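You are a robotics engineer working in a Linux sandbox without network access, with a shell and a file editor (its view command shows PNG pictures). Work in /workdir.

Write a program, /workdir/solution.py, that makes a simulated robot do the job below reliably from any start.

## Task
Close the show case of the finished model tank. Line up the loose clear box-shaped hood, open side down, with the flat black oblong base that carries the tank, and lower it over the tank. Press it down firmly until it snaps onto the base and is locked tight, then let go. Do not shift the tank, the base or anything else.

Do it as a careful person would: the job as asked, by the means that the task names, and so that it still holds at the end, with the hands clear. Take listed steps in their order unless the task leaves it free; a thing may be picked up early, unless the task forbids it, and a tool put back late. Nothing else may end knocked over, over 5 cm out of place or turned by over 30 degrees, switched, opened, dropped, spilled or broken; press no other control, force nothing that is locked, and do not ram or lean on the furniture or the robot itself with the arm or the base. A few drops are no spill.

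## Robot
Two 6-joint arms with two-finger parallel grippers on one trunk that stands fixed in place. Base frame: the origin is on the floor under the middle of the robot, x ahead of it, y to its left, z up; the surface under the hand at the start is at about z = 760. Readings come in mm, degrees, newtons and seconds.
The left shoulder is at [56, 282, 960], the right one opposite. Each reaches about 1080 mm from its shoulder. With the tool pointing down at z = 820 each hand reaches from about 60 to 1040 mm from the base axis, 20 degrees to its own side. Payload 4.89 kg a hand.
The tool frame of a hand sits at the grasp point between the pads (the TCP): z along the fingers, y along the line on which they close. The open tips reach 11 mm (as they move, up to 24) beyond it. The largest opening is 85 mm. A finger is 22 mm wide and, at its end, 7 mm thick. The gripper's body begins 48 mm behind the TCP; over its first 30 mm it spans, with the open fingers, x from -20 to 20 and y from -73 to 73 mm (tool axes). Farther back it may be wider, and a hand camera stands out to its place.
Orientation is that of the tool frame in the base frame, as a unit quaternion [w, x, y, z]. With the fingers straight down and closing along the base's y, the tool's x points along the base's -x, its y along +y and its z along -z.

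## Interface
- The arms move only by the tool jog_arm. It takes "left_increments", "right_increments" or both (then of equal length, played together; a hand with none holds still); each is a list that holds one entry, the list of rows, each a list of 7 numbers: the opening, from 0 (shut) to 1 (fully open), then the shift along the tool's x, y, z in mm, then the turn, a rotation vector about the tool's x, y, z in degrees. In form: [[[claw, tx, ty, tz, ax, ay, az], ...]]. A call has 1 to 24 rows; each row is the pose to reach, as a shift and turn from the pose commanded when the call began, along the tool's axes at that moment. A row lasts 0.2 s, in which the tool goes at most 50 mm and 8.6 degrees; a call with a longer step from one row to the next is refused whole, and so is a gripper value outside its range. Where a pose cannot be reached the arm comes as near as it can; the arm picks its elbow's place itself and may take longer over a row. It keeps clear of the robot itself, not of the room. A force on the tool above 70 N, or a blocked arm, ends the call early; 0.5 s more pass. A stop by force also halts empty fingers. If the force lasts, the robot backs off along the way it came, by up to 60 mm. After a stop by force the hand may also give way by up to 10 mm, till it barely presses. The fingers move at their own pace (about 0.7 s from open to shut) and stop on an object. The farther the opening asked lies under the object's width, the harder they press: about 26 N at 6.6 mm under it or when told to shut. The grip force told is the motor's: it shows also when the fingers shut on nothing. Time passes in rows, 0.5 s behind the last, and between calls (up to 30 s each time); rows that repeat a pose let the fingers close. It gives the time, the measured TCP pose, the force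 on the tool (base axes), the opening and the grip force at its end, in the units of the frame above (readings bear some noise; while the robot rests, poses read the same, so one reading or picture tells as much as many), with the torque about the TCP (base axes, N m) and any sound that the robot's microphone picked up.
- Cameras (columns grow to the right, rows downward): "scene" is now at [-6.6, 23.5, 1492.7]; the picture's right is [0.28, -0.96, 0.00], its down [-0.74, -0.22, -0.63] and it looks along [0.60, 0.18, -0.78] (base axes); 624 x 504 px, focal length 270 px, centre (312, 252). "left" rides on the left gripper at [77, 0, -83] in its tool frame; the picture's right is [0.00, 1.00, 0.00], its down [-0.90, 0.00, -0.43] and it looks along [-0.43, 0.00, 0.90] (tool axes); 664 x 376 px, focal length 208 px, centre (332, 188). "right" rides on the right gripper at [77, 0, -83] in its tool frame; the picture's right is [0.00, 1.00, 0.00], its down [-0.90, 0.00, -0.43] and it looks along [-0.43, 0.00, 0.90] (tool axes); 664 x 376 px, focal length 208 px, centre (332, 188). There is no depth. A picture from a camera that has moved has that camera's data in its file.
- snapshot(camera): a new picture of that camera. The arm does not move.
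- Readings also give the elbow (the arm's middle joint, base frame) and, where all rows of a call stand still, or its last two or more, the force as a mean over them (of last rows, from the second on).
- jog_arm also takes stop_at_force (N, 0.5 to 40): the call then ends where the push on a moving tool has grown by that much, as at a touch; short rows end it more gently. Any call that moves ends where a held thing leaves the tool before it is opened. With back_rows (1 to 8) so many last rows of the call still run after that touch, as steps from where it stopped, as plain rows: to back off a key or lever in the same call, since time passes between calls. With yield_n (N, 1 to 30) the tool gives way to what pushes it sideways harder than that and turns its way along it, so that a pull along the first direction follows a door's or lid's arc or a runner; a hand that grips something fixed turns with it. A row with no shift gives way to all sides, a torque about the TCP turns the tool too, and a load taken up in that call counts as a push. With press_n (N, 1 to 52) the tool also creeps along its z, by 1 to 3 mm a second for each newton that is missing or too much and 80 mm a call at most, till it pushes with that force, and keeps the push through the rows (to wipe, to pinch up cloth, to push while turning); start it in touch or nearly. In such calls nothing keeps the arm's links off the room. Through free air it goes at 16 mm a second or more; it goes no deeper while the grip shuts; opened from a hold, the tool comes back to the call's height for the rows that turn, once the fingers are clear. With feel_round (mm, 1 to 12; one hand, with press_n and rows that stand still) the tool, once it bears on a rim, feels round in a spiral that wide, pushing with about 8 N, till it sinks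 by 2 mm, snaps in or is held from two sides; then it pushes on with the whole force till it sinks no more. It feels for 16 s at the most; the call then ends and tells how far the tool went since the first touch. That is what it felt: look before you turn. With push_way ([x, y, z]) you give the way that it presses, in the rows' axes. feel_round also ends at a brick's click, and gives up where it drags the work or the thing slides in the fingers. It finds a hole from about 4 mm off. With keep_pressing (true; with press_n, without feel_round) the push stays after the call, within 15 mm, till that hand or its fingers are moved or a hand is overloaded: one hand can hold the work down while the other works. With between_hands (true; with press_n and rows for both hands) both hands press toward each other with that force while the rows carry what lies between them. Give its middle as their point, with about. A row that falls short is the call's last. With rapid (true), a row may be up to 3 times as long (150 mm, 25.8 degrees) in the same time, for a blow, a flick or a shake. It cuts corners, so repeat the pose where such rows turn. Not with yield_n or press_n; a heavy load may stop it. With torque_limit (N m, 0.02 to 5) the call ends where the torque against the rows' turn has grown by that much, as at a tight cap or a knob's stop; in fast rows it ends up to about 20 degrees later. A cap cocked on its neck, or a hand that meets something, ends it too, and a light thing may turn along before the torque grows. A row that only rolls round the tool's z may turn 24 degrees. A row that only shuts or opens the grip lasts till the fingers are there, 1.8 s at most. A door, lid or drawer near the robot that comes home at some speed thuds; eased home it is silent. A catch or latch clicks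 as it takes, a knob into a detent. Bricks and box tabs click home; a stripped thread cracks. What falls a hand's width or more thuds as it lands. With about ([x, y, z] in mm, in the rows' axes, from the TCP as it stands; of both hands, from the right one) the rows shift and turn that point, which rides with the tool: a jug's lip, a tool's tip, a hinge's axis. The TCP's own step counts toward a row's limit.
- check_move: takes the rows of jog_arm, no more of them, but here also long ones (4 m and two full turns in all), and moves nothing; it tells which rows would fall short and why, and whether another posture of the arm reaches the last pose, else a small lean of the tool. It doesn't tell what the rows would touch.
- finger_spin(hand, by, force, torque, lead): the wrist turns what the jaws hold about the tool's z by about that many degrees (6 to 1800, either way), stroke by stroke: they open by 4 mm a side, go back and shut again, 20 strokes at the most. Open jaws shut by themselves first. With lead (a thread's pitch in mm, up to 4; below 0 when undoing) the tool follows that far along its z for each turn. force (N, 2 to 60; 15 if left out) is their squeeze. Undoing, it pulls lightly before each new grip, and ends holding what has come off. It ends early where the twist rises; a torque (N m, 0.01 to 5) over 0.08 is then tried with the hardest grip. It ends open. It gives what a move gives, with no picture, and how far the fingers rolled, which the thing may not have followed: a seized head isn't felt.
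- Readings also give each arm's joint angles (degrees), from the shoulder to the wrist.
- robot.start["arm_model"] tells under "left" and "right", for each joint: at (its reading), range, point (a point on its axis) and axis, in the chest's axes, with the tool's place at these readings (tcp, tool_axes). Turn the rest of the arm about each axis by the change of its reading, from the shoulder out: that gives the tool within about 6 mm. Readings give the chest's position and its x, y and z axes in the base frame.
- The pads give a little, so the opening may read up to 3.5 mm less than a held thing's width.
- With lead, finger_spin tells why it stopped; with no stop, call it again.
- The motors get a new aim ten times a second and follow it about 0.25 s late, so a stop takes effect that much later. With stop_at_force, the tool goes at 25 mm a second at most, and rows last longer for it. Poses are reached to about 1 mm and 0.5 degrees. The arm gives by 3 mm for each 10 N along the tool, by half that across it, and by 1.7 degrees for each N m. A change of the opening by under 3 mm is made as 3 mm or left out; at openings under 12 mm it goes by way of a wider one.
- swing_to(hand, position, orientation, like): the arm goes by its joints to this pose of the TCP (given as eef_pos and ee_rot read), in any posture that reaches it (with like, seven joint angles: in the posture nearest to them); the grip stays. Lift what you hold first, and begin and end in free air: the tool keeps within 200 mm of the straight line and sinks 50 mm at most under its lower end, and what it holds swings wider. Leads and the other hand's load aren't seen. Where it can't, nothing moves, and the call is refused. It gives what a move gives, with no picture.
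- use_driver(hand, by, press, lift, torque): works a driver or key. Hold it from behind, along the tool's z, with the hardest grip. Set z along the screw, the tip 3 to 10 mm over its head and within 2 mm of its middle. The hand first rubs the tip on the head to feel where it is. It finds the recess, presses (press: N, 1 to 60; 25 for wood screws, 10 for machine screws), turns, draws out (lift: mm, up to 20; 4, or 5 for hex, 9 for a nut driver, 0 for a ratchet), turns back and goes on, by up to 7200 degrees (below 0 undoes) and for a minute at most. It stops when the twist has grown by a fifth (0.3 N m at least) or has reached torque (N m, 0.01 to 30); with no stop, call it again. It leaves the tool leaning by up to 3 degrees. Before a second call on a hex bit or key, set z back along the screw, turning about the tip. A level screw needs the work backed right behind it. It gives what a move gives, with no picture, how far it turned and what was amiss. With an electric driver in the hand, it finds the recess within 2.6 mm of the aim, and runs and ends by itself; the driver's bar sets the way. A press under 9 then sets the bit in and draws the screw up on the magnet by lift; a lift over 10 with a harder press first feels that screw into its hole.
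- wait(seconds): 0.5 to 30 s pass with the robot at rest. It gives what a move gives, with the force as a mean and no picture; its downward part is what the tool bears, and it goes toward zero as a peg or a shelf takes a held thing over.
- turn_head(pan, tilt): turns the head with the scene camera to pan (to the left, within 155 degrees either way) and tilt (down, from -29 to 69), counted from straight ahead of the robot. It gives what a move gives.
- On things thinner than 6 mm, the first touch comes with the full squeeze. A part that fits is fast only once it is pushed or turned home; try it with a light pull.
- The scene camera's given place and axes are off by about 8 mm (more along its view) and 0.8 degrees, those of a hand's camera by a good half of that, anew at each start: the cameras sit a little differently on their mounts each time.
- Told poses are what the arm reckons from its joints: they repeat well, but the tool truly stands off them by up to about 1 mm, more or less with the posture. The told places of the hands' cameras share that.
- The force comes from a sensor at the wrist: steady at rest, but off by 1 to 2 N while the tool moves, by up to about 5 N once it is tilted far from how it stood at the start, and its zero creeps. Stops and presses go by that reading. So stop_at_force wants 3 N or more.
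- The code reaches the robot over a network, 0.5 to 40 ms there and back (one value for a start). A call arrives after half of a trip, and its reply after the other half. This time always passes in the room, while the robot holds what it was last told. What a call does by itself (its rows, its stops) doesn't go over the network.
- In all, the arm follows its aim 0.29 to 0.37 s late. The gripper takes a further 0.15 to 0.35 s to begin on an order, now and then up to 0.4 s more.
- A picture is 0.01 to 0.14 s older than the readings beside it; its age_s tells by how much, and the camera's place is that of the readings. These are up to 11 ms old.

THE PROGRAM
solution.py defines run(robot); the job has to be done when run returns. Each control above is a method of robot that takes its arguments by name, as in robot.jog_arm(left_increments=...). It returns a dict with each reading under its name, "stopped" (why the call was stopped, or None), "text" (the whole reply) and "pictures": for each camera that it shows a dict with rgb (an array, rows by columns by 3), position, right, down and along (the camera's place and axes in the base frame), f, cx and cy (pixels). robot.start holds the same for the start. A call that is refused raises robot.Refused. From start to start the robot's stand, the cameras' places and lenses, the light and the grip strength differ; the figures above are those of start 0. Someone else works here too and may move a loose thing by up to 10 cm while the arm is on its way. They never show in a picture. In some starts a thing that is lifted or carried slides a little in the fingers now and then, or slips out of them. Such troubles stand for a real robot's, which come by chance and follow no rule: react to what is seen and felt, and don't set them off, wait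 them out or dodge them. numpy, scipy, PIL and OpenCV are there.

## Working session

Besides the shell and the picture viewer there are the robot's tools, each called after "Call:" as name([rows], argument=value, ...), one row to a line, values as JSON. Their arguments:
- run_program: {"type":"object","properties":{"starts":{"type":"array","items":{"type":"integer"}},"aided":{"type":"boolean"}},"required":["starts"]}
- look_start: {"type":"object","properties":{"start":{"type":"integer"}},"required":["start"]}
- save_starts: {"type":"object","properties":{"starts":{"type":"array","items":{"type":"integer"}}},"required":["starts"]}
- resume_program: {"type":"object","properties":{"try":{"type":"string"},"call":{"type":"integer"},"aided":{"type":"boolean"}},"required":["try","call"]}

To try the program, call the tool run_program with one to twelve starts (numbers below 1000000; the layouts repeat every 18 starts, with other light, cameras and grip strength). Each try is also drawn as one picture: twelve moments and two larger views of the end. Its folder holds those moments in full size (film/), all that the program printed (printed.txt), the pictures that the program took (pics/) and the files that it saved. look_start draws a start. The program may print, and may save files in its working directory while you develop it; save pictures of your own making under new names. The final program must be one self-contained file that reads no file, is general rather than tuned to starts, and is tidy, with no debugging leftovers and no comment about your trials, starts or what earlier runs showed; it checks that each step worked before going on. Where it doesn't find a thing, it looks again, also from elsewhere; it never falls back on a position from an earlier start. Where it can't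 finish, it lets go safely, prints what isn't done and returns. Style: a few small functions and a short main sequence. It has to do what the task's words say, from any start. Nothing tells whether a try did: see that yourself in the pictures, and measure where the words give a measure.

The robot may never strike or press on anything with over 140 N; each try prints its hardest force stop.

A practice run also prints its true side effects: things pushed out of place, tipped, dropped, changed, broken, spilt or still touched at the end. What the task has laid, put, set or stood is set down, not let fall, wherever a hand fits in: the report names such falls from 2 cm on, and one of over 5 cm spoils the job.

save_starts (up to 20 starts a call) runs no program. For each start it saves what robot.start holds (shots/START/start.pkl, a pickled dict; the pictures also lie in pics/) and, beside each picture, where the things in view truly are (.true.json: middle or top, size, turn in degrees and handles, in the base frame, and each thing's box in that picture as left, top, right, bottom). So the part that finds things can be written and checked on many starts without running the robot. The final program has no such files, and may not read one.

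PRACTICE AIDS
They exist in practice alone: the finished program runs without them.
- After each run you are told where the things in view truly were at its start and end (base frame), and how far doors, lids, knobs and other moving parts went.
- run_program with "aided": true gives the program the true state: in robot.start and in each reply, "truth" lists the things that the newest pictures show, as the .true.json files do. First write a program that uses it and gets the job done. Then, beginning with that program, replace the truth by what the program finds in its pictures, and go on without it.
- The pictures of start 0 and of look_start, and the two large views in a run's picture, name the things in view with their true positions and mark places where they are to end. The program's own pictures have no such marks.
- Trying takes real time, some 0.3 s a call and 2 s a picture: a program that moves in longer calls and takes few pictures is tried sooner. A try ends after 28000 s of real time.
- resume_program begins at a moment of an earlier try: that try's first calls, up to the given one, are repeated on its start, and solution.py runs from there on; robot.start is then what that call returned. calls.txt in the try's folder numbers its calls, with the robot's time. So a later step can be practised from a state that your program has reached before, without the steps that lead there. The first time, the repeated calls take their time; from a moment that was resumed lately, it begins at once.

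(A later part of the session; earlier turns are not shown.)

```bash
cd /workdir && cat vis.py && echo ------------------- && cat act.py
```

```text
from itertools import chain

import cv2
import numpy as np
from numpy.linalg import inv, norm
from scipy.ndimage import gaussian_filter1d, map_coordinates
from scipy.optimize import least_squares
from scipy.spatial.transform import Rotation

TABLE_Z = 760.0
RNG = np.random.default_rng(0)


def frame(x=0.0, y=0.0, z=0.0, yaw=0.0, pitch=0.0, roll=0.0):
    """Rigid transform(s), 4 x 4, from mm and degrees."""
    v = np.stack(np.broadcast_arrays(x, y, z, yaw, pitch, roll), -1).astype(float)
    t = np.zeros(v.shape[:-1] + (4, 4))
    t[..., :3, :3] = Rotation.from_euler("ZYX", v[..., 3:], degrees=True).as_matrix()
    t[..., :3, 3], t[..., 3, 3] = v[..., :3], 1
    return t


def coords(t):
    return np.r_[t[:3, 3], Rotation.from_matrix(t[:3, :3]).as_euler("ZYX", degrees=True)]


def rectangle(x, y, z):
    c = np.array([[x, y, z], [-x, y, z], [-x, -y, z], [x, -y, z]], float)
    return np.stack([c, np.roll(c, -1, 0)], 1)


def pattern(*parts):
    """Segments, with how much an edge and how much darkness along each one count."""
    segments = np.concatenate([s for s, _, _ in parts])
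    weights = np.concatenate([np.tile([edge, dark], (len(s), 1)) for s, edge, dark in parts])
    return segments, weights / np.abs(weights).sum()


HOOD_TOP, HOOD_RIM = rectangle(83.5, 38.5, 52), rectangle(83.5, 38.5, 0)
HOOD = pattern((HOOD_TOP, 1, 0), (HOOD_RIM, 1, 0), (np.stack([HOOD_TOP[:, 0], HOOD_RIM[:, 0]], 1), .4, 0))
BASE = pattern((rectangle(85, 40, 7), 1, 0), (rectangle(79, 35, 11), 0, 1), (rectangle(95, 50, 0), 0, -1),
               (rectangle(25, 8, 38), 0, -.5))
RISE, FALL, RIDGE = (1, 10), (1, -10), (2, -40)


def base_outline(eye):
    """The base's silhouette: on each side its foot, its ledge or its step, whichever the eye sees outermost."""
    lines = []
    for out, half, length in (((1, 0), 85, 35), ((-1, 0), 85, 35), ((0, 1), 40, 80), ((0, -1), 40, 80)):
        out, side = np.array(out), np.array(out[::-1]) * length
        r, z = max((half, 2.5), (half, 7.3), (half - 3, 11.3), key=lambda e: (e[0] - out @ eye[:2]) / (eye[2] - e[1]))
        lines.append(([*(out * r - side), z], [*(out * r + side), z], [*out, 0], RISE, .2))
    return lines


def hood_outline(eye):
    """The edges of a held hood that the hand's camera sees well."""
    tops = [([-80, s * 38.5, 51.5], [80, s * 38.5, 51.5], [0, s, 0], RIDGE, .05) for s in (1, -1)]
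    rims = [([-80, s * 37.5, 0], [80, s * 37.5, 0], [0, s, 0], FALL, .05) for s in (1, -1)]
    ends = [([x, -34, z], [x, 34, z], [1, 0, 0], RIDGE, .04) for x, z in ((-83.5, 51.5), (84, 1))]
    return tops + rims + ends


class View:
    def __init__(self, picture):
        self.told = np.eye(4)
        self.told[:3] = np.array([picture[k] for k in ("right", "down", "along", "position")]).T
        self.f, self.centre = picture["f"], np.array([picture["cx"] - .5, picture["cy"] - .5])
        self.grey = picture["rgb"].mean(2).astype(np.float32)
        self.grey /= np.percentile(self.grey, 75)
        shade = np.log(cv2.GaussianBlur(self.grey, (0, 0), .7) + .15)
        gy, gx = np.gradient(shade)
        tensor = cv2.GaussianBlur(np.dstack([gx * gx - gy * gy, 2 * gx * gy, gx * gx + gy * gy]), (0, 0), .7)
        self.cues = np.dstack([tensor[..., :2] / (tensor[..., 2:] + .015 ** 2),
                               np.clip((.45 - self.grey) / .1, -1, 1)])

    def project(self, points, poses, mount):
        m = (inv(self.told @ mount) @ poses)[..., :3, :]
        q = np.moveaxis(m[..., :3] @ points.reshape(-1, 3).T + m[..., 3:], -2, -1)
        uv = q[..., :2] / np.maximum(q[..., 2:], 10) * self.f + self.centre
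        return uv.reshape(poses.shape[:-2] + points.shape[:-1] + (2,))

    def match(self, model, poses, mount, blur, samples=8):
        segments, weights = model
        cues = cv2.GaussianBlur(self.cues, (0, 0), blur)
        t = ((np.arange(samples) + .5) / samples).astype(np.float32)
        scores = []
        for chunk in np.array_split(poses, len(poses) // 1500 + 1):
            ends = self.project(segments, chunk, mount).astype(np.float32).reshape(-1, 2, 2)
            a, d = ends[:, 0], ends[:, 1] - ends[:, 0]
            seen = cv2.remap(cues, a[:, :1] + d[:, :1] * t, a[:, 1:] + d[:, 1:] * t, cv2.INTER_LINEAR)
            seen = cv2.reduce(seen, 1, cv2.REDUCE_AVG)[:, 0]
            du, dv = d.T
            edge = (seen[:, 0] * (dv * dv - du * du) - seen[:, 1] * 2 * du * dv) / (du * du + dv * dv + 1)
            scores.append(edge.reshape(len(chunk), -1) @ weights[:, 0] + seen[:, 2].reshape(len(chunk), -1) @ weights[:, 1])
        return np.concatenate(scores)

    def trace(self, line, pose, mount, reach):
        """Model points along a line, the pixels where the picture shows them, and the normals there."""
        a, b, outward, look, contrast = line
        n = int(norm(np.subtract(b, a)) / 3)
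        points = np.linspace(a, b, n)
        pixel, ahead, aside = self.project(np.stack([points, points + points[1] - points[0], points + outward]), pose, mount)
        along = ahead - pixel
        normal = along[:, ::-1] * [1, -1] / (norm(along, axis=1, keepdims=True) + 1e-9)
        normal *= np.sign(((aside - pixel) * normal).sum(1, keepdims=True))
        depth = (inv(self.told @ mount) @ pose)[2] @ np.c_[points, np.ones(n)].T
        across = normal * np.maximum(.75, (look == RIDGE) * .7 * self.f / depth)[:, None]
        steps = np.arange(-reach - 4, reach + 4.1, .25)
        grid = pixel + across * steps[:, None, None] + along * np.linspace(-.7, .7, 5)[:, None, None, None]
        profile = map_coordinates(self.grey, [grid[..., 1], grid[..., 0]], order=1, cval=np.nan).mean(0)
        order, gain = look
        response = np.nan_to_num(gain * gaussian_filter1d(profile, 4, axis=0, order=order))
        i, k = response[16:-16].argmax(0) + 16, np.arange(n)
        low, peak, high = response[i - 1, k], response[i, k], response[i + 1, k]
        good = (peak > contrast) & (peak > np.maximum(low, high))
        if look == RIDGE:
            flanks = profile[i, k] - profile[[i - 7, i + 7], k]
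            good &= flanks.min(0) > .3 * flanks.max(0)
        shift = steps[i] + (low - high) / (8 * (low - 2 * peak + high) - 1e-9)
        return points[good], (pixel + across * shift[:, None])[good], normal[good]


def refine(views, mount, outline, pose, slack, mount_slack=(0,) * 6, reaches=(8, 4, 2, 2)):
    """Fit a pose (and the camera's mount) to sub-pixel edges; also gives the share of each line that was met."""
    scale, x = np.r_[slack, mount_slack, .3], np.zeros(13)

    def unpack(x):
        return pose @ frame(*(x * scale)[:6]), mount @ frame(*(x * scale)[6:12])

    def misses(x):
        state, bloom = unpack(x), x[12] * scale[12]
        return [((view.project(points, *state) - pixels) * normal).sum(1) + bloom * (line[3] != RIDGE)
                for view, line, points, pixels, normal in found]

    for reach in reaches:
        now, eye = unpack(x)
        found = [(view, line, *view.trace(line, now, eye, reach)) for view in views
                 for line in outline((inv(now) @ view.told @ eye)[:3, 3])]
        x = least_squares(lambda x: np.r_[np.concatenate(misses(x)) / .5, x], x, loss="cauchy").x
    met = [3 * (abs(miss) < .7).sum() / norm(np.subtract(*f[1][:2])) for miss, f in zip(misses(x), found)]
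    return *unpack(x), np.reshape(met, (len(views), -1)).mean(0)


def search(views, mount, model, origin, spread, count, blur=3.0):
    """Best pose within +-spread of origin: sample widely, then breed the best samples."""
    spread = np.array(spread, float)
    offsets = RNG.uniform(-1, 1, (count, 6)) * spread
    jitter = np.minimum(spread / 3, [5, 5, 5, 4, 4, 4])
    for keep in (400, 200, 100, 60, 40, 20, 10, 5, 1):
        poses = origin @ frame(*offsets.T)
        scores = np.mean([v.match(model, poses, mount, blur, 6 if len(poses) > 9000 else 16) for v in views], 0)
        order = np.argsort(-scores)[:keep]
        best = offsets[order]
        brood = np.repeat(best, 12 if keep > 100 else 1500 // keep, 0)
        brood += RNG.normal(size=brood.shape) * jitter * RNG.uniform(.2, 1, (len(brood), 1))
        offsets = np.r_[best, brood.clip(-spread, spread)]
        jitter, blur = jitter * .72, max(.8, blur * .8)
    return poses[order[0]], scores[order[0]]
-------------------


FLIP = np.diag([-1.0, 1.0, -1.0, 1.0])
OPEN, GRIP = 1.0, 0.8
GRIP_Z, SEAT_Z, CARRY_Z = 33.0, 8.0, 80.0
CORNER = frame(-82.5, 37.5)
PARK = frame(480, -450, 1080)
LOOKOUTS = [(frame(600, 30, 1080, 0, 15), frame(680, 130, 1020, 0, 5)),
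            (frame(620, -70, 1020, 0, 5), frame(720, 30, 1000, 0, 0)),
            (frame(560, 200, 1060, 0, 5), frame(740, 240, 1000, 0, 0))]


class Unfinished(Exception):
    """A step did not work."""


class Dropped(Exception):
    """The hood has left the fingers."""


class Arm:
    """One arm. Its poses are frames at the TCP with z up and x ahead while the fingers point down."""

    def __init__(self, robot, side):
        self.robot, self.side, self.reply = robot, side, robot.start
        self.aim, self.claw = self.pose, OPEN
        self.mount = np.eye(4)  # correction to the told place of the hand's camera
        self.table = TABLE_Z    # height of the bench
        self.grip = None        # pose of the held hood relative to the hand
        self.source = None      # where the hood was taken from
        self.locked = False     # whether it has snapped on

    @property
    def pose(self):
        pose = frame(*self.reply[self.side + "_eef_pos"])
        pose[:3, :3] = Rotation.from_quat(np.roll(self.reply[self.side + "_ee_rot"], -1)).as_matrix()
        return pose @ FLIP

    @property
    def width(self):
        return self.reply[self.side + "_gripper_width"]

    def move(self, target=None, step=40.0, hold=1, **guard):
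        """Go in a straight line, step mm a row; tells whether the move ran to its end."""
        target = self.aim if target is None else target
        change = FLIP @ inv(self.aim) @ target @ FLIP
        shift, turn = change[:3, 3], Rotation.from_matrix(change[:3, :3]).as_rotvec(degrees=True)
        count = int(min(max(norm(shift) / step, norm(turn) / 8) + 1, 24 - hold))
        rows = [[self.claw, *(np.r_[shift, turn] * min(k / count, 1)).tolist()] for k in range(1, count + hold + 1)]
        self.reply = self.robot.jog_arm(**{self.side + "_increments": [rows]}, **guard)
        stopped, self.aim = self.reply["stopped"] or "", target.copy()
        self.locked |= "snap" in (self.reply.get("heard") or "")
        if "press_n" in guard or "row's line" in stopped:
            self.aim[2, 3] = self.pose[2, 3]
        elif stopped or "short by" in self.reply["text"] or norm((self.pose - target)[:3, 3]) > 5:
            self.aim = self.pose
        if self.grip is not None and (self.width < 75 or "left the tool" in stopped):
            self.grip = None
            raise Dropped
        return not stopped

    def fingers(self, claw):
        self.claw, self.grip = claw, None
        self.move(hold=3)

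    def withdraw(self):
        self.fingers(OPEN)
        self.move(self.aim @ frame(z=70), 25)

    def look(self, target=None):
        if target is not None:
            self.move(target)
        return View(self.robot.snapshot(camera=self.side)["pictures"][self.side])


def survey(arm, model, least):
    """Yield sightings of a thing standing anywhere on the bench, each from other lookouts."""
    for stations in LOOKOUTS:
        views = [arm.look(station) for station in stations]
        pose, score = search(views, arm.mount, model, frame(720, 50, arm.table), [280, 350, 6, 90, 0, 0], 150000)
        note('survey', coords(pose), score)
        if score > least:
            yield frame(z=arm.table - pose[2, 3]) @ pose


def find_base(arm):
    """Measure the base from several sides, which also tells how the camera sits on the hand."""
    for base in survey(arm, BASE, .65):
        stations = frame(-90, 0, 230, 0, 10), frame(-40, 0, 155), frame(-10, 0, 100, 45), frame(-10, 0, 100, -45)
        views = [arm.look(base @ station) for station in stations]
        base, mount, met = refine(views, np.eye(4), base_outline, base, [10, 10, 2, 3, 0, 0],
                                  [5, 5, 5, .5, .5, .5], (20, 10, 4, 2))
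        note('base', coords(base), coords(mount), met)
        if met.min() > .55:
            arm.mount, arm.table = mount, base[2, 3]
            return base
    raise Unfinished("the base was not found")


def hood_near(arm, place):
    """The hood near a place on the bench, standing flat or else leaning on something, or None."""
    place = frame(*place[:2, 3], arm.table)
    views = [arm.look(place @ frame(-40, y, 190)) for y in (50, -30)]
    hood, score = search(views, arm.mount, HOOD, place, [130, 130, 1, 90, 0, 0], 60000)
    note('near', coords(hood), score)
    if score < .64:
        leaning, better = search(views, arm.mount, HOOD, place @ frame(z=14), [100, 100, 16, 60, 20, 38], 800000)
        note('leaning', coords(leaning), better)
        if better > score + .04:
            hood, score = leaning, better
    return hood if score > .48 else None


def hood_in_hand(arm, view):
    """The hood's pose relative to the hand, or None."""
    rough, score = search([view], arm.mount, HOOD, arm.pose @ frame(z=-GRIP_Z - 11), [20, 1, 22, 0, 15, 0], 20000)
    fits = [refine([view], arm.mount, hood_outline, rough @ frame(x), [5, 1, 5, .5, 5, .2]) for x in (0, -4, 4)]
    hood, _, met = max(fits, key=lambda fit: fit[2].sum())
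    note('in hand', coords(inv(arm.pose) @ hood), score, met, 'world', coords(hood))
    return inv(arm.pose) @ hood if score > .45 and met[4:].max() > .25 else None


def grasp(arm, hood):
    """Take the hood by its long walls, if closer looks on the way down show it in its place."""
    lean = 0 if hood[2, 2] > .9999 else 4
    for height in (130, 80):
        view = arm.look(hood @ frame(z=height))
        hood, score = search([view], arm.mount, HOOD, hood, [8, 8, 1 + lean, 5, lean, lean], 6000, 2)
        note('close', coords(hood), score)
        if score < .6:
            return False
    arm.move(hood @ frame(z=70))
    arm.move(hood @ frame(z=GRIP_Z), 3, stop_at_force=5)
    if (inv(hood) @ arm.pose)[2, 3] < GRIP_Z + 6:
        arm.fingers(GRIP)
        grip = hood_in_hand(arm, arm.look()) if 75 < arm.width < 82 else None
        if grip is not None and abs(grip[0, 3]) < 10:
            arm.grip, arm.source = grip, hood
            return True
    arm.withdraw()
    return False


def pick_up(arm, places):
    """Look for the hood at the given places, then all over the bench, and take it."""
    for place in chain(places, survey(arm, HOOD, .38)):
        for _ in range(2):
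            hood = hood_near(arm, place)
            if hood is None:
                break
            if grasp(arm, hood):
                return
    raise Unfinished("the hood was not found or could not be taken")


def lift(arm, grip):
    """Raise the hood straight up until its rim clears the tank."""
    arm.move(frame(z=max(0, arm.table + CARRY_Z - (arm.pose @ grip)[2, 3])) @ arm.aim, 30, hold=0)


def line_up(arm, base):
    """Bring the hood in over the base lengthwise and measure both in one picture; gives the base, or None."""
    for back in (6, 6, 20, 35):
        lift(arm, arm.grip)
        height = CARRY_Z - arm.grip[2, 3]
        if abs((inv(base) @ arm.pose)[1, 3]) > 12:
            arm.move(base @ frame(-180, 0, height), hold=0)
        view = arm.look(base @ frame(-back, 0, height))
        grip = hood_in_hand(arm, view)
        seen, score = search([view], arm.mount, BASE, base, [110, 110, 0, 45, 0, 0], 20000)
        seen, _, met = refine([view], arm.mount, base_outline, seen, [3, 3, 0, 2, 0, 0])
        note('base again', coords(seen), score, met)
        if score < .35:
            break
        moved, base = abs(coords(inv(base) @ seen)).max(), seen
        if grip is not None:
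            arm.grip = grip
            if score > .65 and moved < 8 and np.sort(met)[1] > .4:
                return base
    return None


def lower(arm, seat, draw):
    """Hook a corner of the hood over the base's step, draw it in and tip it level; false if it meets something."""
    def hand(inward, height, tilt):
        tipped = CORNER @ frame(pitch=-.4 * tilt, roll=-tilt) @ inv(CORNER)
        return seat @ frame(inward, -inward, height) @ tipped @ inv(arm.grip)

    arm.move(hand(-2, CARRY_Z - SEAT_Z - 18, 2.5), 20)
    if not arm.move(hand(-2, 2, 2.5), 4, stop_at_force=4):
        return False
    arm.move(hand(draw, 2, 2.5))
    arm.move(hand(draw + .5, 2, 0))
    return True


def press(arm, seat):
    """Press harder and harder until the hood snaps on; with no snap heard, see whether its rim is down."""
    for force in (4, 8, 12, 16, 20, 25):
        arm.move(hold=4, press_n=force)
        note('touch', coords(inv(seat) @ arm.pose @ arm.grip)) if force == 4 else None
        if arm.locked and force >= 20:
            break
    arm.move(hold=6, press_n=1)
    if not arm.locked:
        grip = hood_in_hand(arm, arm.look())
        arm.locked = grip is not None and (inv(seat) @ arm.pose @ grip @ frame([-85, 85]))[:, 2, 3].max() < 2


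def set_down(arm):
    """Put a held hood back where it came from, and take the hand away."""
    grip, arm.grip = arm.grip, None
    if grip is not None and not arm.locked:
        lift(arm, grip)
        arm.move(frame(z=CARRY_Z) @ arm.source @ inv(grip), 25)
        arm.move(frame(z=-6) @ arm.source @ inv(grip), 4, stop_at_force=4)
    arm.withdraw()


def fit_hood(arm, base):
    """Put the hood on until it locks, drawing it farther in at later attempts; gives the base's last pose."""
    places = []
    for draw in (.8, .8, .8, 1.2, 1.2, 1.7, 1.7):
        try:
            if arm.grip is None:
                pick_up(arm, places)
            seen = line_up(arm, base)
            if seen is None:
                note('setback')
                set_down(arm)
                places, base = [arm.source], next(survey(arm, BASE, .65), base)
                continue
            base, seat = seen, seen @ frame(z=SEAT_Z)
            if lower(arm, seat, draw):
                press(arm, seat)
        except Dropped:
            note('dropped')
            places = [arm.pose]
            arm.withdraw()
        if arm.locked:
            return base
    raise Unfinished("the hood did not snap on")


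def let_go(arm, base):
    """Take the hand away and see that the hood stays on the base."""
    arm.withdraw()
    _, score = search([arm.look()], arm.mount, HOOD, base @ frame(z=SEAT_Z), [6, 6, 3, 3, 2, 0], 3000, 1.5)
    note('final', score)
    if score < .65:
        raise Unfinished("the hood was pressed home, but is not seen on the base")


def run(robot):
    arm = Arm(robot, "left")
    try:
        Arm(robot, "right").move(PARK)
        base = find_base(arm)
        base = fit_hood(arm, base)
        let_go(arm, base)
    except (Unfinished, robot.Refused) as reason:
        set_down(arm)
        print("The show case is not closed for sure:", reason)
```

```bash
cd /workdir && cut -c1-220 runs/018_start32/out.txt | head -120; cat sm.sh
```

```text
1 2.5 [690.2, 354.2, 1057.5] F [0.1, 0.0, -0.1] 85.1 0.1  
2 5.2 [599.7, 30.0, 1080.0] F [-0.4, 0.8, -0.2] 85.1 0.0  
3 pic 0
4 6.9 [680.3, 130.6, 1020.0] F [-1.0, -0.6, -0.2] 85.1 0.1  
5 pic 1
  # survey [831.89  80.83 757.72  -0.22   0.     0.  ] 0.93
6 10.5 [741.5, 80.7, 989.5] F [-0.8, 0.9, 0.2] 85.1 0.1  
7 pic 2
8 12.0 [791.9, 81.1, 914.6] F [-0.1, -0.1, 0.0] 85.1 0.0  
9 pic 3
10 14.1 [822.3, 80.6, 860.0] F [-0.5, 0.4, -0.1] 85.1 0.0  
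11 pic 4
12 17.4 [822.3, 80.7, 860.1] F [-0.3, 0.2, 0.1] 85.1 0.0  
13 pic 5
  # base [830.98  79.9  759.73   0.07   0.     0.  ] [-3.3  -0.34  1.29 -0.46  0.21 -0.05] [0.98 0.99 0.99 0.99]
14 20.3 [600.0, 30.0, 1079.5] F [-1.0, 0.5, -0.9] 85.1 0.1  
15 pic 6
16 22.0 [679.9, 130.2, 1020.2] F [-0.2, 0.1, 0.0] 85.1 0.0  
17 pic 7
  # survey [669.67 -48.89 761.3    0.29   0.     0.  ] 0.71
18 25.5 [629.3, 0.8, 949.7] F [0.1, 0.3, -0.2] 85.1 0.0  
19 pic 8
20 27.0 [629.7, -79.1, 950.0] F [0.0, 0.4, 0.1] 85.1 0.1  
21 pic 9
  # near [670.86 -50.25 759.3    0.12   0.     0.  ] 0.78
22 28.9 [671.1, -50.3, 889.1] F [-1.0, 0.2, 0.0] 85.1 0.1  
23 pic 10
  # close [670.29 -50.08 759.78   0.16   0.     0.  ] 0.77
24 30.3 [670.4, -50.3, 839.7] F [-0.4, 0.3, 0.1] 85.1 0.1  
25 pic 11
  # close [671.77 -49.81 759.36  -0.14   0.     0.  ] 0.72
26 31.6 [671.4, -49.8, 829.2] F [-0.6, 0.5, -0.1] 85.1 0.2  
27 35.0 [671.4, -50.1, 792.7] F [-0.6, 0.3, 0.5] 85.1 0.0 stop_at_force=5  
28 36.9 [672.4, -49.8, 792.7] F [-0.3, 0.1, 0.2] 79.0 23.9  
29 pic 12
  # in hand [ -1.35   0.31 -32.58   0.47   0.12   0.2 ] 0.62 [0.23 0.39 0.99 0.99 0.84 0.75] world [671.12 -49.61 760.12   0.01   0.01  -0.03]
30 39.0 [671.8, -49.7, 871.6] F [0.4, -0.1, -1.8] 79.0 23.3  
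31 40.4 [652.9, 66.4, 872.3] F [-0.2, 0.0, -0.3] 68.4 0.0 stopped in row 4 (left hand): the held thing left the tool; the comman 
  # dropped
32 42.2 [652.9, 66.5, 872.5] F [0.2, 0.3, -0.2] 85.1 0.0  
33 43.7 [652.8, 66.6, 942.1] F [0.1, 0.2, -1.1] 85.1 0.1  
34 45.0 [612.4, 116.4, 949.4] F [0.3, -0.3, 0.0] 85.1 0.1  
35 pic 13
36 46.5 [612.9, 36.6, 949.5] F [-0.4, 0.7, -0.3] 85.1 0.0  
37 pic 14
  # near [660.03 -15.05 760.72  -5.54   0.     0.  ] 0.58
  # leaning [659.47 -14.78 761.88  -5.47   0.29  -0.38] 0.59
38 55.1 [659.5, -15.7, 890.5] F [-0.5, 0.4, -0.4] 85.1 0.0  
39 pic 15
  # close [660.72 -16.46 760.38  -5.39   0.     0.  ] 0.78
40 56.6 [660.3, -17.2, 840.3] F [-0.2, 0.4, 0.4] 85.1 0.1  
41 pic 16
  # close [660.5  -16.66 759.78  -5.59   0.     0.  ] 0.75
42 57.9 [660.5, -17.1, 830.1] F [0.2, -0.1, 0.7] 85.1 0.0  
43 61.3 [660.4, -17.1, 792.9] F [-0.2, 0.0, 0.2] 85.1 0.1 stop_at_force=5  
44 63.4 [660.5, -17.1, 793.1] F [-0.2, -0.1, -0.1] 78.7 23.2  
45 pic 17
  # in hand [  0.65   0.15 -32.9    0.11   0.    -0.2 ] 0.67 [0.53 0.36 0.99 0.99 0.62 0.97] world [661.17 -16.89 760.2   -5.5    0.01   0.03]
46 65.5 [660.1, -16.8, 871.9] F [-0.3, -0.2, -1.4] 78.7 23.9  
47 66.8 [650.5, 79.9, 872.3] F [0.1, -0.3, -0.8] 78.7 23.3  
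48 68.6 [824.2, 79.8, 872.4] F [-0.5, 0.0, -1.1] 78.7 24.1  
49 pic 18
  # in hand [  0.62   0.   -38.35   0.05   0.03  -0.06] 0.73 [0.6  0.66 0.81 0.79 0.44 0.97] world [824.98  79.95 834.05  -0.18  -0.19   0.17]
  # base again [830.8   79.88 759.73   0.09   0.     0.  ] 0.92 [0.94 0.99 0.88 0.99]
50 70.8 [827.7, 83.6, 863.6] F [0.0, -0.1, -1.0] 78.7 23.5  
51 74.5 [827.9, 83.6, 811.2] F [0.0, -0.3, -0.5] 78.7 23.8 stop_at_force=4  
52 75.5 [829.9, 81.1, 810.7] F [-0.8, 0.0, -1.2] 78.7 23.9  
53 76.6 [831.3, 78.8, 808.9] F [-0.9, 0.2, -0.2] 78.7 23.6  
54 78.3 [831.4, 78.8, 807.8] F [-0.8, 0.5, 3.7] 78.7 23.5 press_n=4  
  # touch [ 1.3  -1.01  1.72 -0.15 -0.08  0.06]
55 79.9 [831.6, 78.8, 807.7] F [-1.9, 1.2, 7.7] 78.7 23.9 press_n=8  
56 81.6 [831.7, 78.7, 807.6] F [-2.3, 1.1, 11.1] 78.7 23.7 press_n=12  
57 83.3 [832.0, 78.5, 806.6] F [-1.2, 2.5, 14.1] 78.7 23.4 press_n=16  snap
58 84.9 [832.1, 78.4, 806.3] F [-1.8, 0.4, 17.4] 78.7 24.4 press_n=20  
59 87.0 [830.9, 78.0, 806.4] F [-0.5, 0.8, -0.2] 78.7 23.8 press_n=1  
60 88.9 [830.9, 78.4, 806.5] F [-0.5, 0.5, -0.3] 85.1 0.0  
61 90.3 [830.9, 78.4, 877.1] F [-0.1, 0.3, -0.6] 85.1 0.0  
62 pic 19
  # final 0.83
for d in runs/$1_*; do echo == $d; grep -E "DROP|TEST|T show case|T finished|# (near|leaning|close|survey|setback|base |touch|final|dropped)|stopped|snap" $d/out.txt | awk '/T show case hood/{h=$0;next} /T finished/{t=$0;next} /T show case \(/{b=$0;next} {if(h!=""){print h; h=""} if(t!=""){print t;t=""} if(b!=""){print b;b=""} print}' | sed -E 's/ +/ /g;s/finished model //;s/show case //' | cut -c1-${3:-90} | tail -n +${2:-1}; done
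```

```bash
cd /workdir && for d in runs/018_*; do echo == $d; grep -E "# (in hand|survey|near|close|final|touch|base again)" $d/out.txt | sed -E 's/ +/ /g; s/world.*//' | awk '/in hand/{print;next} /touch/{print;next} {s=s" "$2":"; n=split($0,a,"]"); s=s a[2]} END{print s}' | cut -c1-200; done; ls runs/018_start32; cat runs/018_start32/printed.txt
```

```text
== runs/018_start27
 # in hand [ -0.13 -0.85 -32.93 -0.17 0.01 -0.34] 0.62 [0.24 0.45 0.99 0.9 0.53 0.35] 
 # in hand [ -0.11 -0.99 -32.97 -0.27 0.23 -0.32] 0.69 [0.6 0.54 0.77 0.71 0.62 0.97] 
 # touch [ 1.83 -1.09 1.64 0.11 -0.11 -0.2 ]
 survey: 0.94 survey: 0.71 near: 0.75 close: 0.76 close: 0.73 base: 0.91 [0.94 0.99 0.99 0.99 final:
== runs/018_start28
 # in hand [ -0.97 0.34 -31.86 0.18 -0.19 -0.13] 0.63 [0.19 0.51 0.94 0.81 0.97 0.57] 
 # in hand [ -0.84 0.21 -34.97 0.02 -0.12 -0.28] 0.67 [0.56 0.71 0.79 0.79 0.22 0.97] 
 # touch [ 1.32 -1.25 1.53 -0.1 0.11 -0.17]
 survey: 0.94 survey: 0.67 near: 0.69 close: 0.75 close: 0.69 base: 0.91 [0.9 0.99 0.92 0.99 final:
== runs/018_start29
 # in hand [ -0.77 1.54 -31.83 -0.02 0.23 -0.28] 0.64 [0.21 0.45 0.99 0.94 0.4 0.97] 
 # in hand [ -0. 1.49 -54.05 0.15 -0.36 -0.08] 0.85 [0.64 0.62 0.88 0.82 0.79 0.97] 
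 # touch [ 1.15 -1.69 1.66 0.11 0.1 -0.08]
 survey: 0.9 survey: 0.7 near: 0.74 close: 0.77 close: 0.78 base: 0.82 [0.47 0.99 0.86 0.99 final:
== runs/018_start30
 # in hand [ -0.08 0.28 -32.51 0.04 -0.09 -0.19] 0.61 [0.19 0.49 0.97 0.64 0.93 0.18] 
 # in hand [ -0.08 0.51 -32.96 0.03 0.05 -0.09] 0.67 [0.51 0.58 0.77 0.77 0.57 0.97] 
 # touch [ 1.2 -0.67 1.36 -0.06 -0.17 -0.09]
 survey: 0.93 survey: 0.7 near: 0.66 close: 0.7 close: 0.66 base: 0.93 [0.94 0.99 0.99 0.99 final:
== runs/018_start31
 # in hand [ -0.29 0.14 -31.75 0.19 -0.16 -0.28] 0.59 [0.19 0.49 0.99 0.99 0.66 0.22] 
 # in hand [ -0.26 -0.18 -31.83 0.12 -0.08 -0.27] 0.68 [0.47 0.49 0.79 0.77 0.49 0.97] 
 # touch [ 2. -1.35 1.46 0.03 -0.08 0.07]
 survey: 0.93 survey: 0.66 near: 0.72 close: 0.77 close: 0.73 base: 0.93 [0.99 0.99 0.96 0.99 final:
== runs/018_start32
 # in hand [ -1.35 0.31 -32.58 0.47 0.12 0.2 ] 0.62 [0.23 0.39 0.99 0.99 0.84 0.75] 
 # in hand [ 0.65 0.15 -32.9 0.11 0. -0.2 ] 0.67 [0.53 0.36 0.99 0.99 0.62 0.97] 
 # in hand [ 0.62 0. -38.35 0.05 0.03 -0.06] 0.73 [0.6 0.66 0.81 0.79 0.44 0.97] 
 # touch [ 1.3 -1.01 1.72 -0.15 -0.08 0.06]
 survey: 0.93 survey: 0.71 near: 0.78 close: 0.77 close: 0.72 near: 0.58 close: 0.78 close: 0.75 base: 0.92 [0.94 0.99 0.88 0.99 final:
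== runs/018_start33
 # in hand [ -0.6 0.02 -32.33 -0.11 0.23 -0.19] 0.66 [0.19 0.43 0.99 0.99 0.97 0.93] 
 # in hand [ -0.71 0.58 -32.21 -0.15 0.27 -0.06] 0.69 [0.51 0.51 0.77 0.81 0.66 0.97] 
 # touch [ 1.57 -1.72 1.74 -0.04 0.04 -0.06]
 survey: 0.92 survey: 0.73 near: 0.75 close: 0.77 close: 0.74 base: 0.93 [0.99 0.99 0.99 0.99 final:
== runs/018_start34
 # in hand [ 1.07 1.1 -32.21 -0.13 -0.01 0.13] 0.61 [0.21 0.53 0.94 0.69 0.93 0.88] 
 # in hand [ 1.17 1.18 -32.1 -0.07 0.13 0.15] 0.69 [0.58 0.54 0.77 0.79 0.57 0.97] 
 # touch [ 0.33 -2.48 1.53 -0.22 0.13 0.03]
 survey: 0.92 survey: 0.72 near: 0.73 close: 0.79 close: 0.7 base: 0.94 [0.99 0.99 0.97 0.99 final:
== runs/018_start35
 # in hand [ 0.96 -0.74 -33.76 -0.01 -0.27 0.09] 0.59 [0.21 0.51 0.97 0.84 0.57 0.97] 
 # in hand [ 0.57 -0.79 -36.91 -0.03 -0.13 -0.05] 0.71 [0.51 0.68 0.81 0.77 0.57 0.97] 
 # touch [ 0.91 -1.27 2.1 -0. 0.1 -0.16]
 survey: 0.92 survey: 0.71 near: 0.75 close: 0.77 close: 0.72 base: 0.93 [0.99 0.99 0.99 0.99 final:
== runs/018_start36
 # in hand [ 1.42 -1.15 -33.22 0.17 -0.19 0.02] 0.56 [0.24 0.43 0.94 0.73 0.75 0.71] 
 # in hand [ 1.35 -1.05 -33.07 0.09 -0.09 0.18] 0.68 [0.47 0.49 0.77 0.69 0.4 0.97] 
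 # touch [ 1.16 -1.66 1.77 -0.07 -0.09 -0.16]
 survey: 0.88 survey: 0.66 near: 0.73 close: 0.75 close: 0.7 base: 0.92 [0.99 0.99 0.99 0.99 final:
== runs/018_start37
 # in hand [ 0.79 0.1 -33.85 -0.1 0.17 -0.13] 0.66 [0.19 0.51 0.97 0.94 0.53 0.97] 
 # in hand [ 0.59 0.02 -33.94 -0.16 0.12 -0.11] 0.73 [0.54 0.6 0.75 0.77 0.75 0.97] 
 # touch [ 1.09 -1.45 1.62 -0.15 -0.22 0.12]
 survey: 0.95 survey: 0.71 near: 0.73 close: 0.77 close: 0.76 base: 0.92 [0.94 0.99 0.99 0.99 final:
== runs/018_start38
 # in hand [ -0.18 -0.13 -31.91 0.13 -0.07 -0.16] 0.6 [0.24 0.43 0.99 0.97 0.35 0.97] 
 # in hand [ 0.2 0.32 -50.46 -0.04 -0.1 -0.05] 0.77 [0.6 0.71 0.9 0.79 0.57 0.97] 
 # touch [ 1.63 -0.71 1.98 -0.09 0.01 0.06]
 survey: 0.94 survey: 0.69 near: 0.77 close: 0.79 close: 0.74 base: 0.83 [0.99 0.99 0.92 0.99 final:
calls.txt
film
film.png
log.pkl
out.txt
pics
printed.txt
solution.py
```

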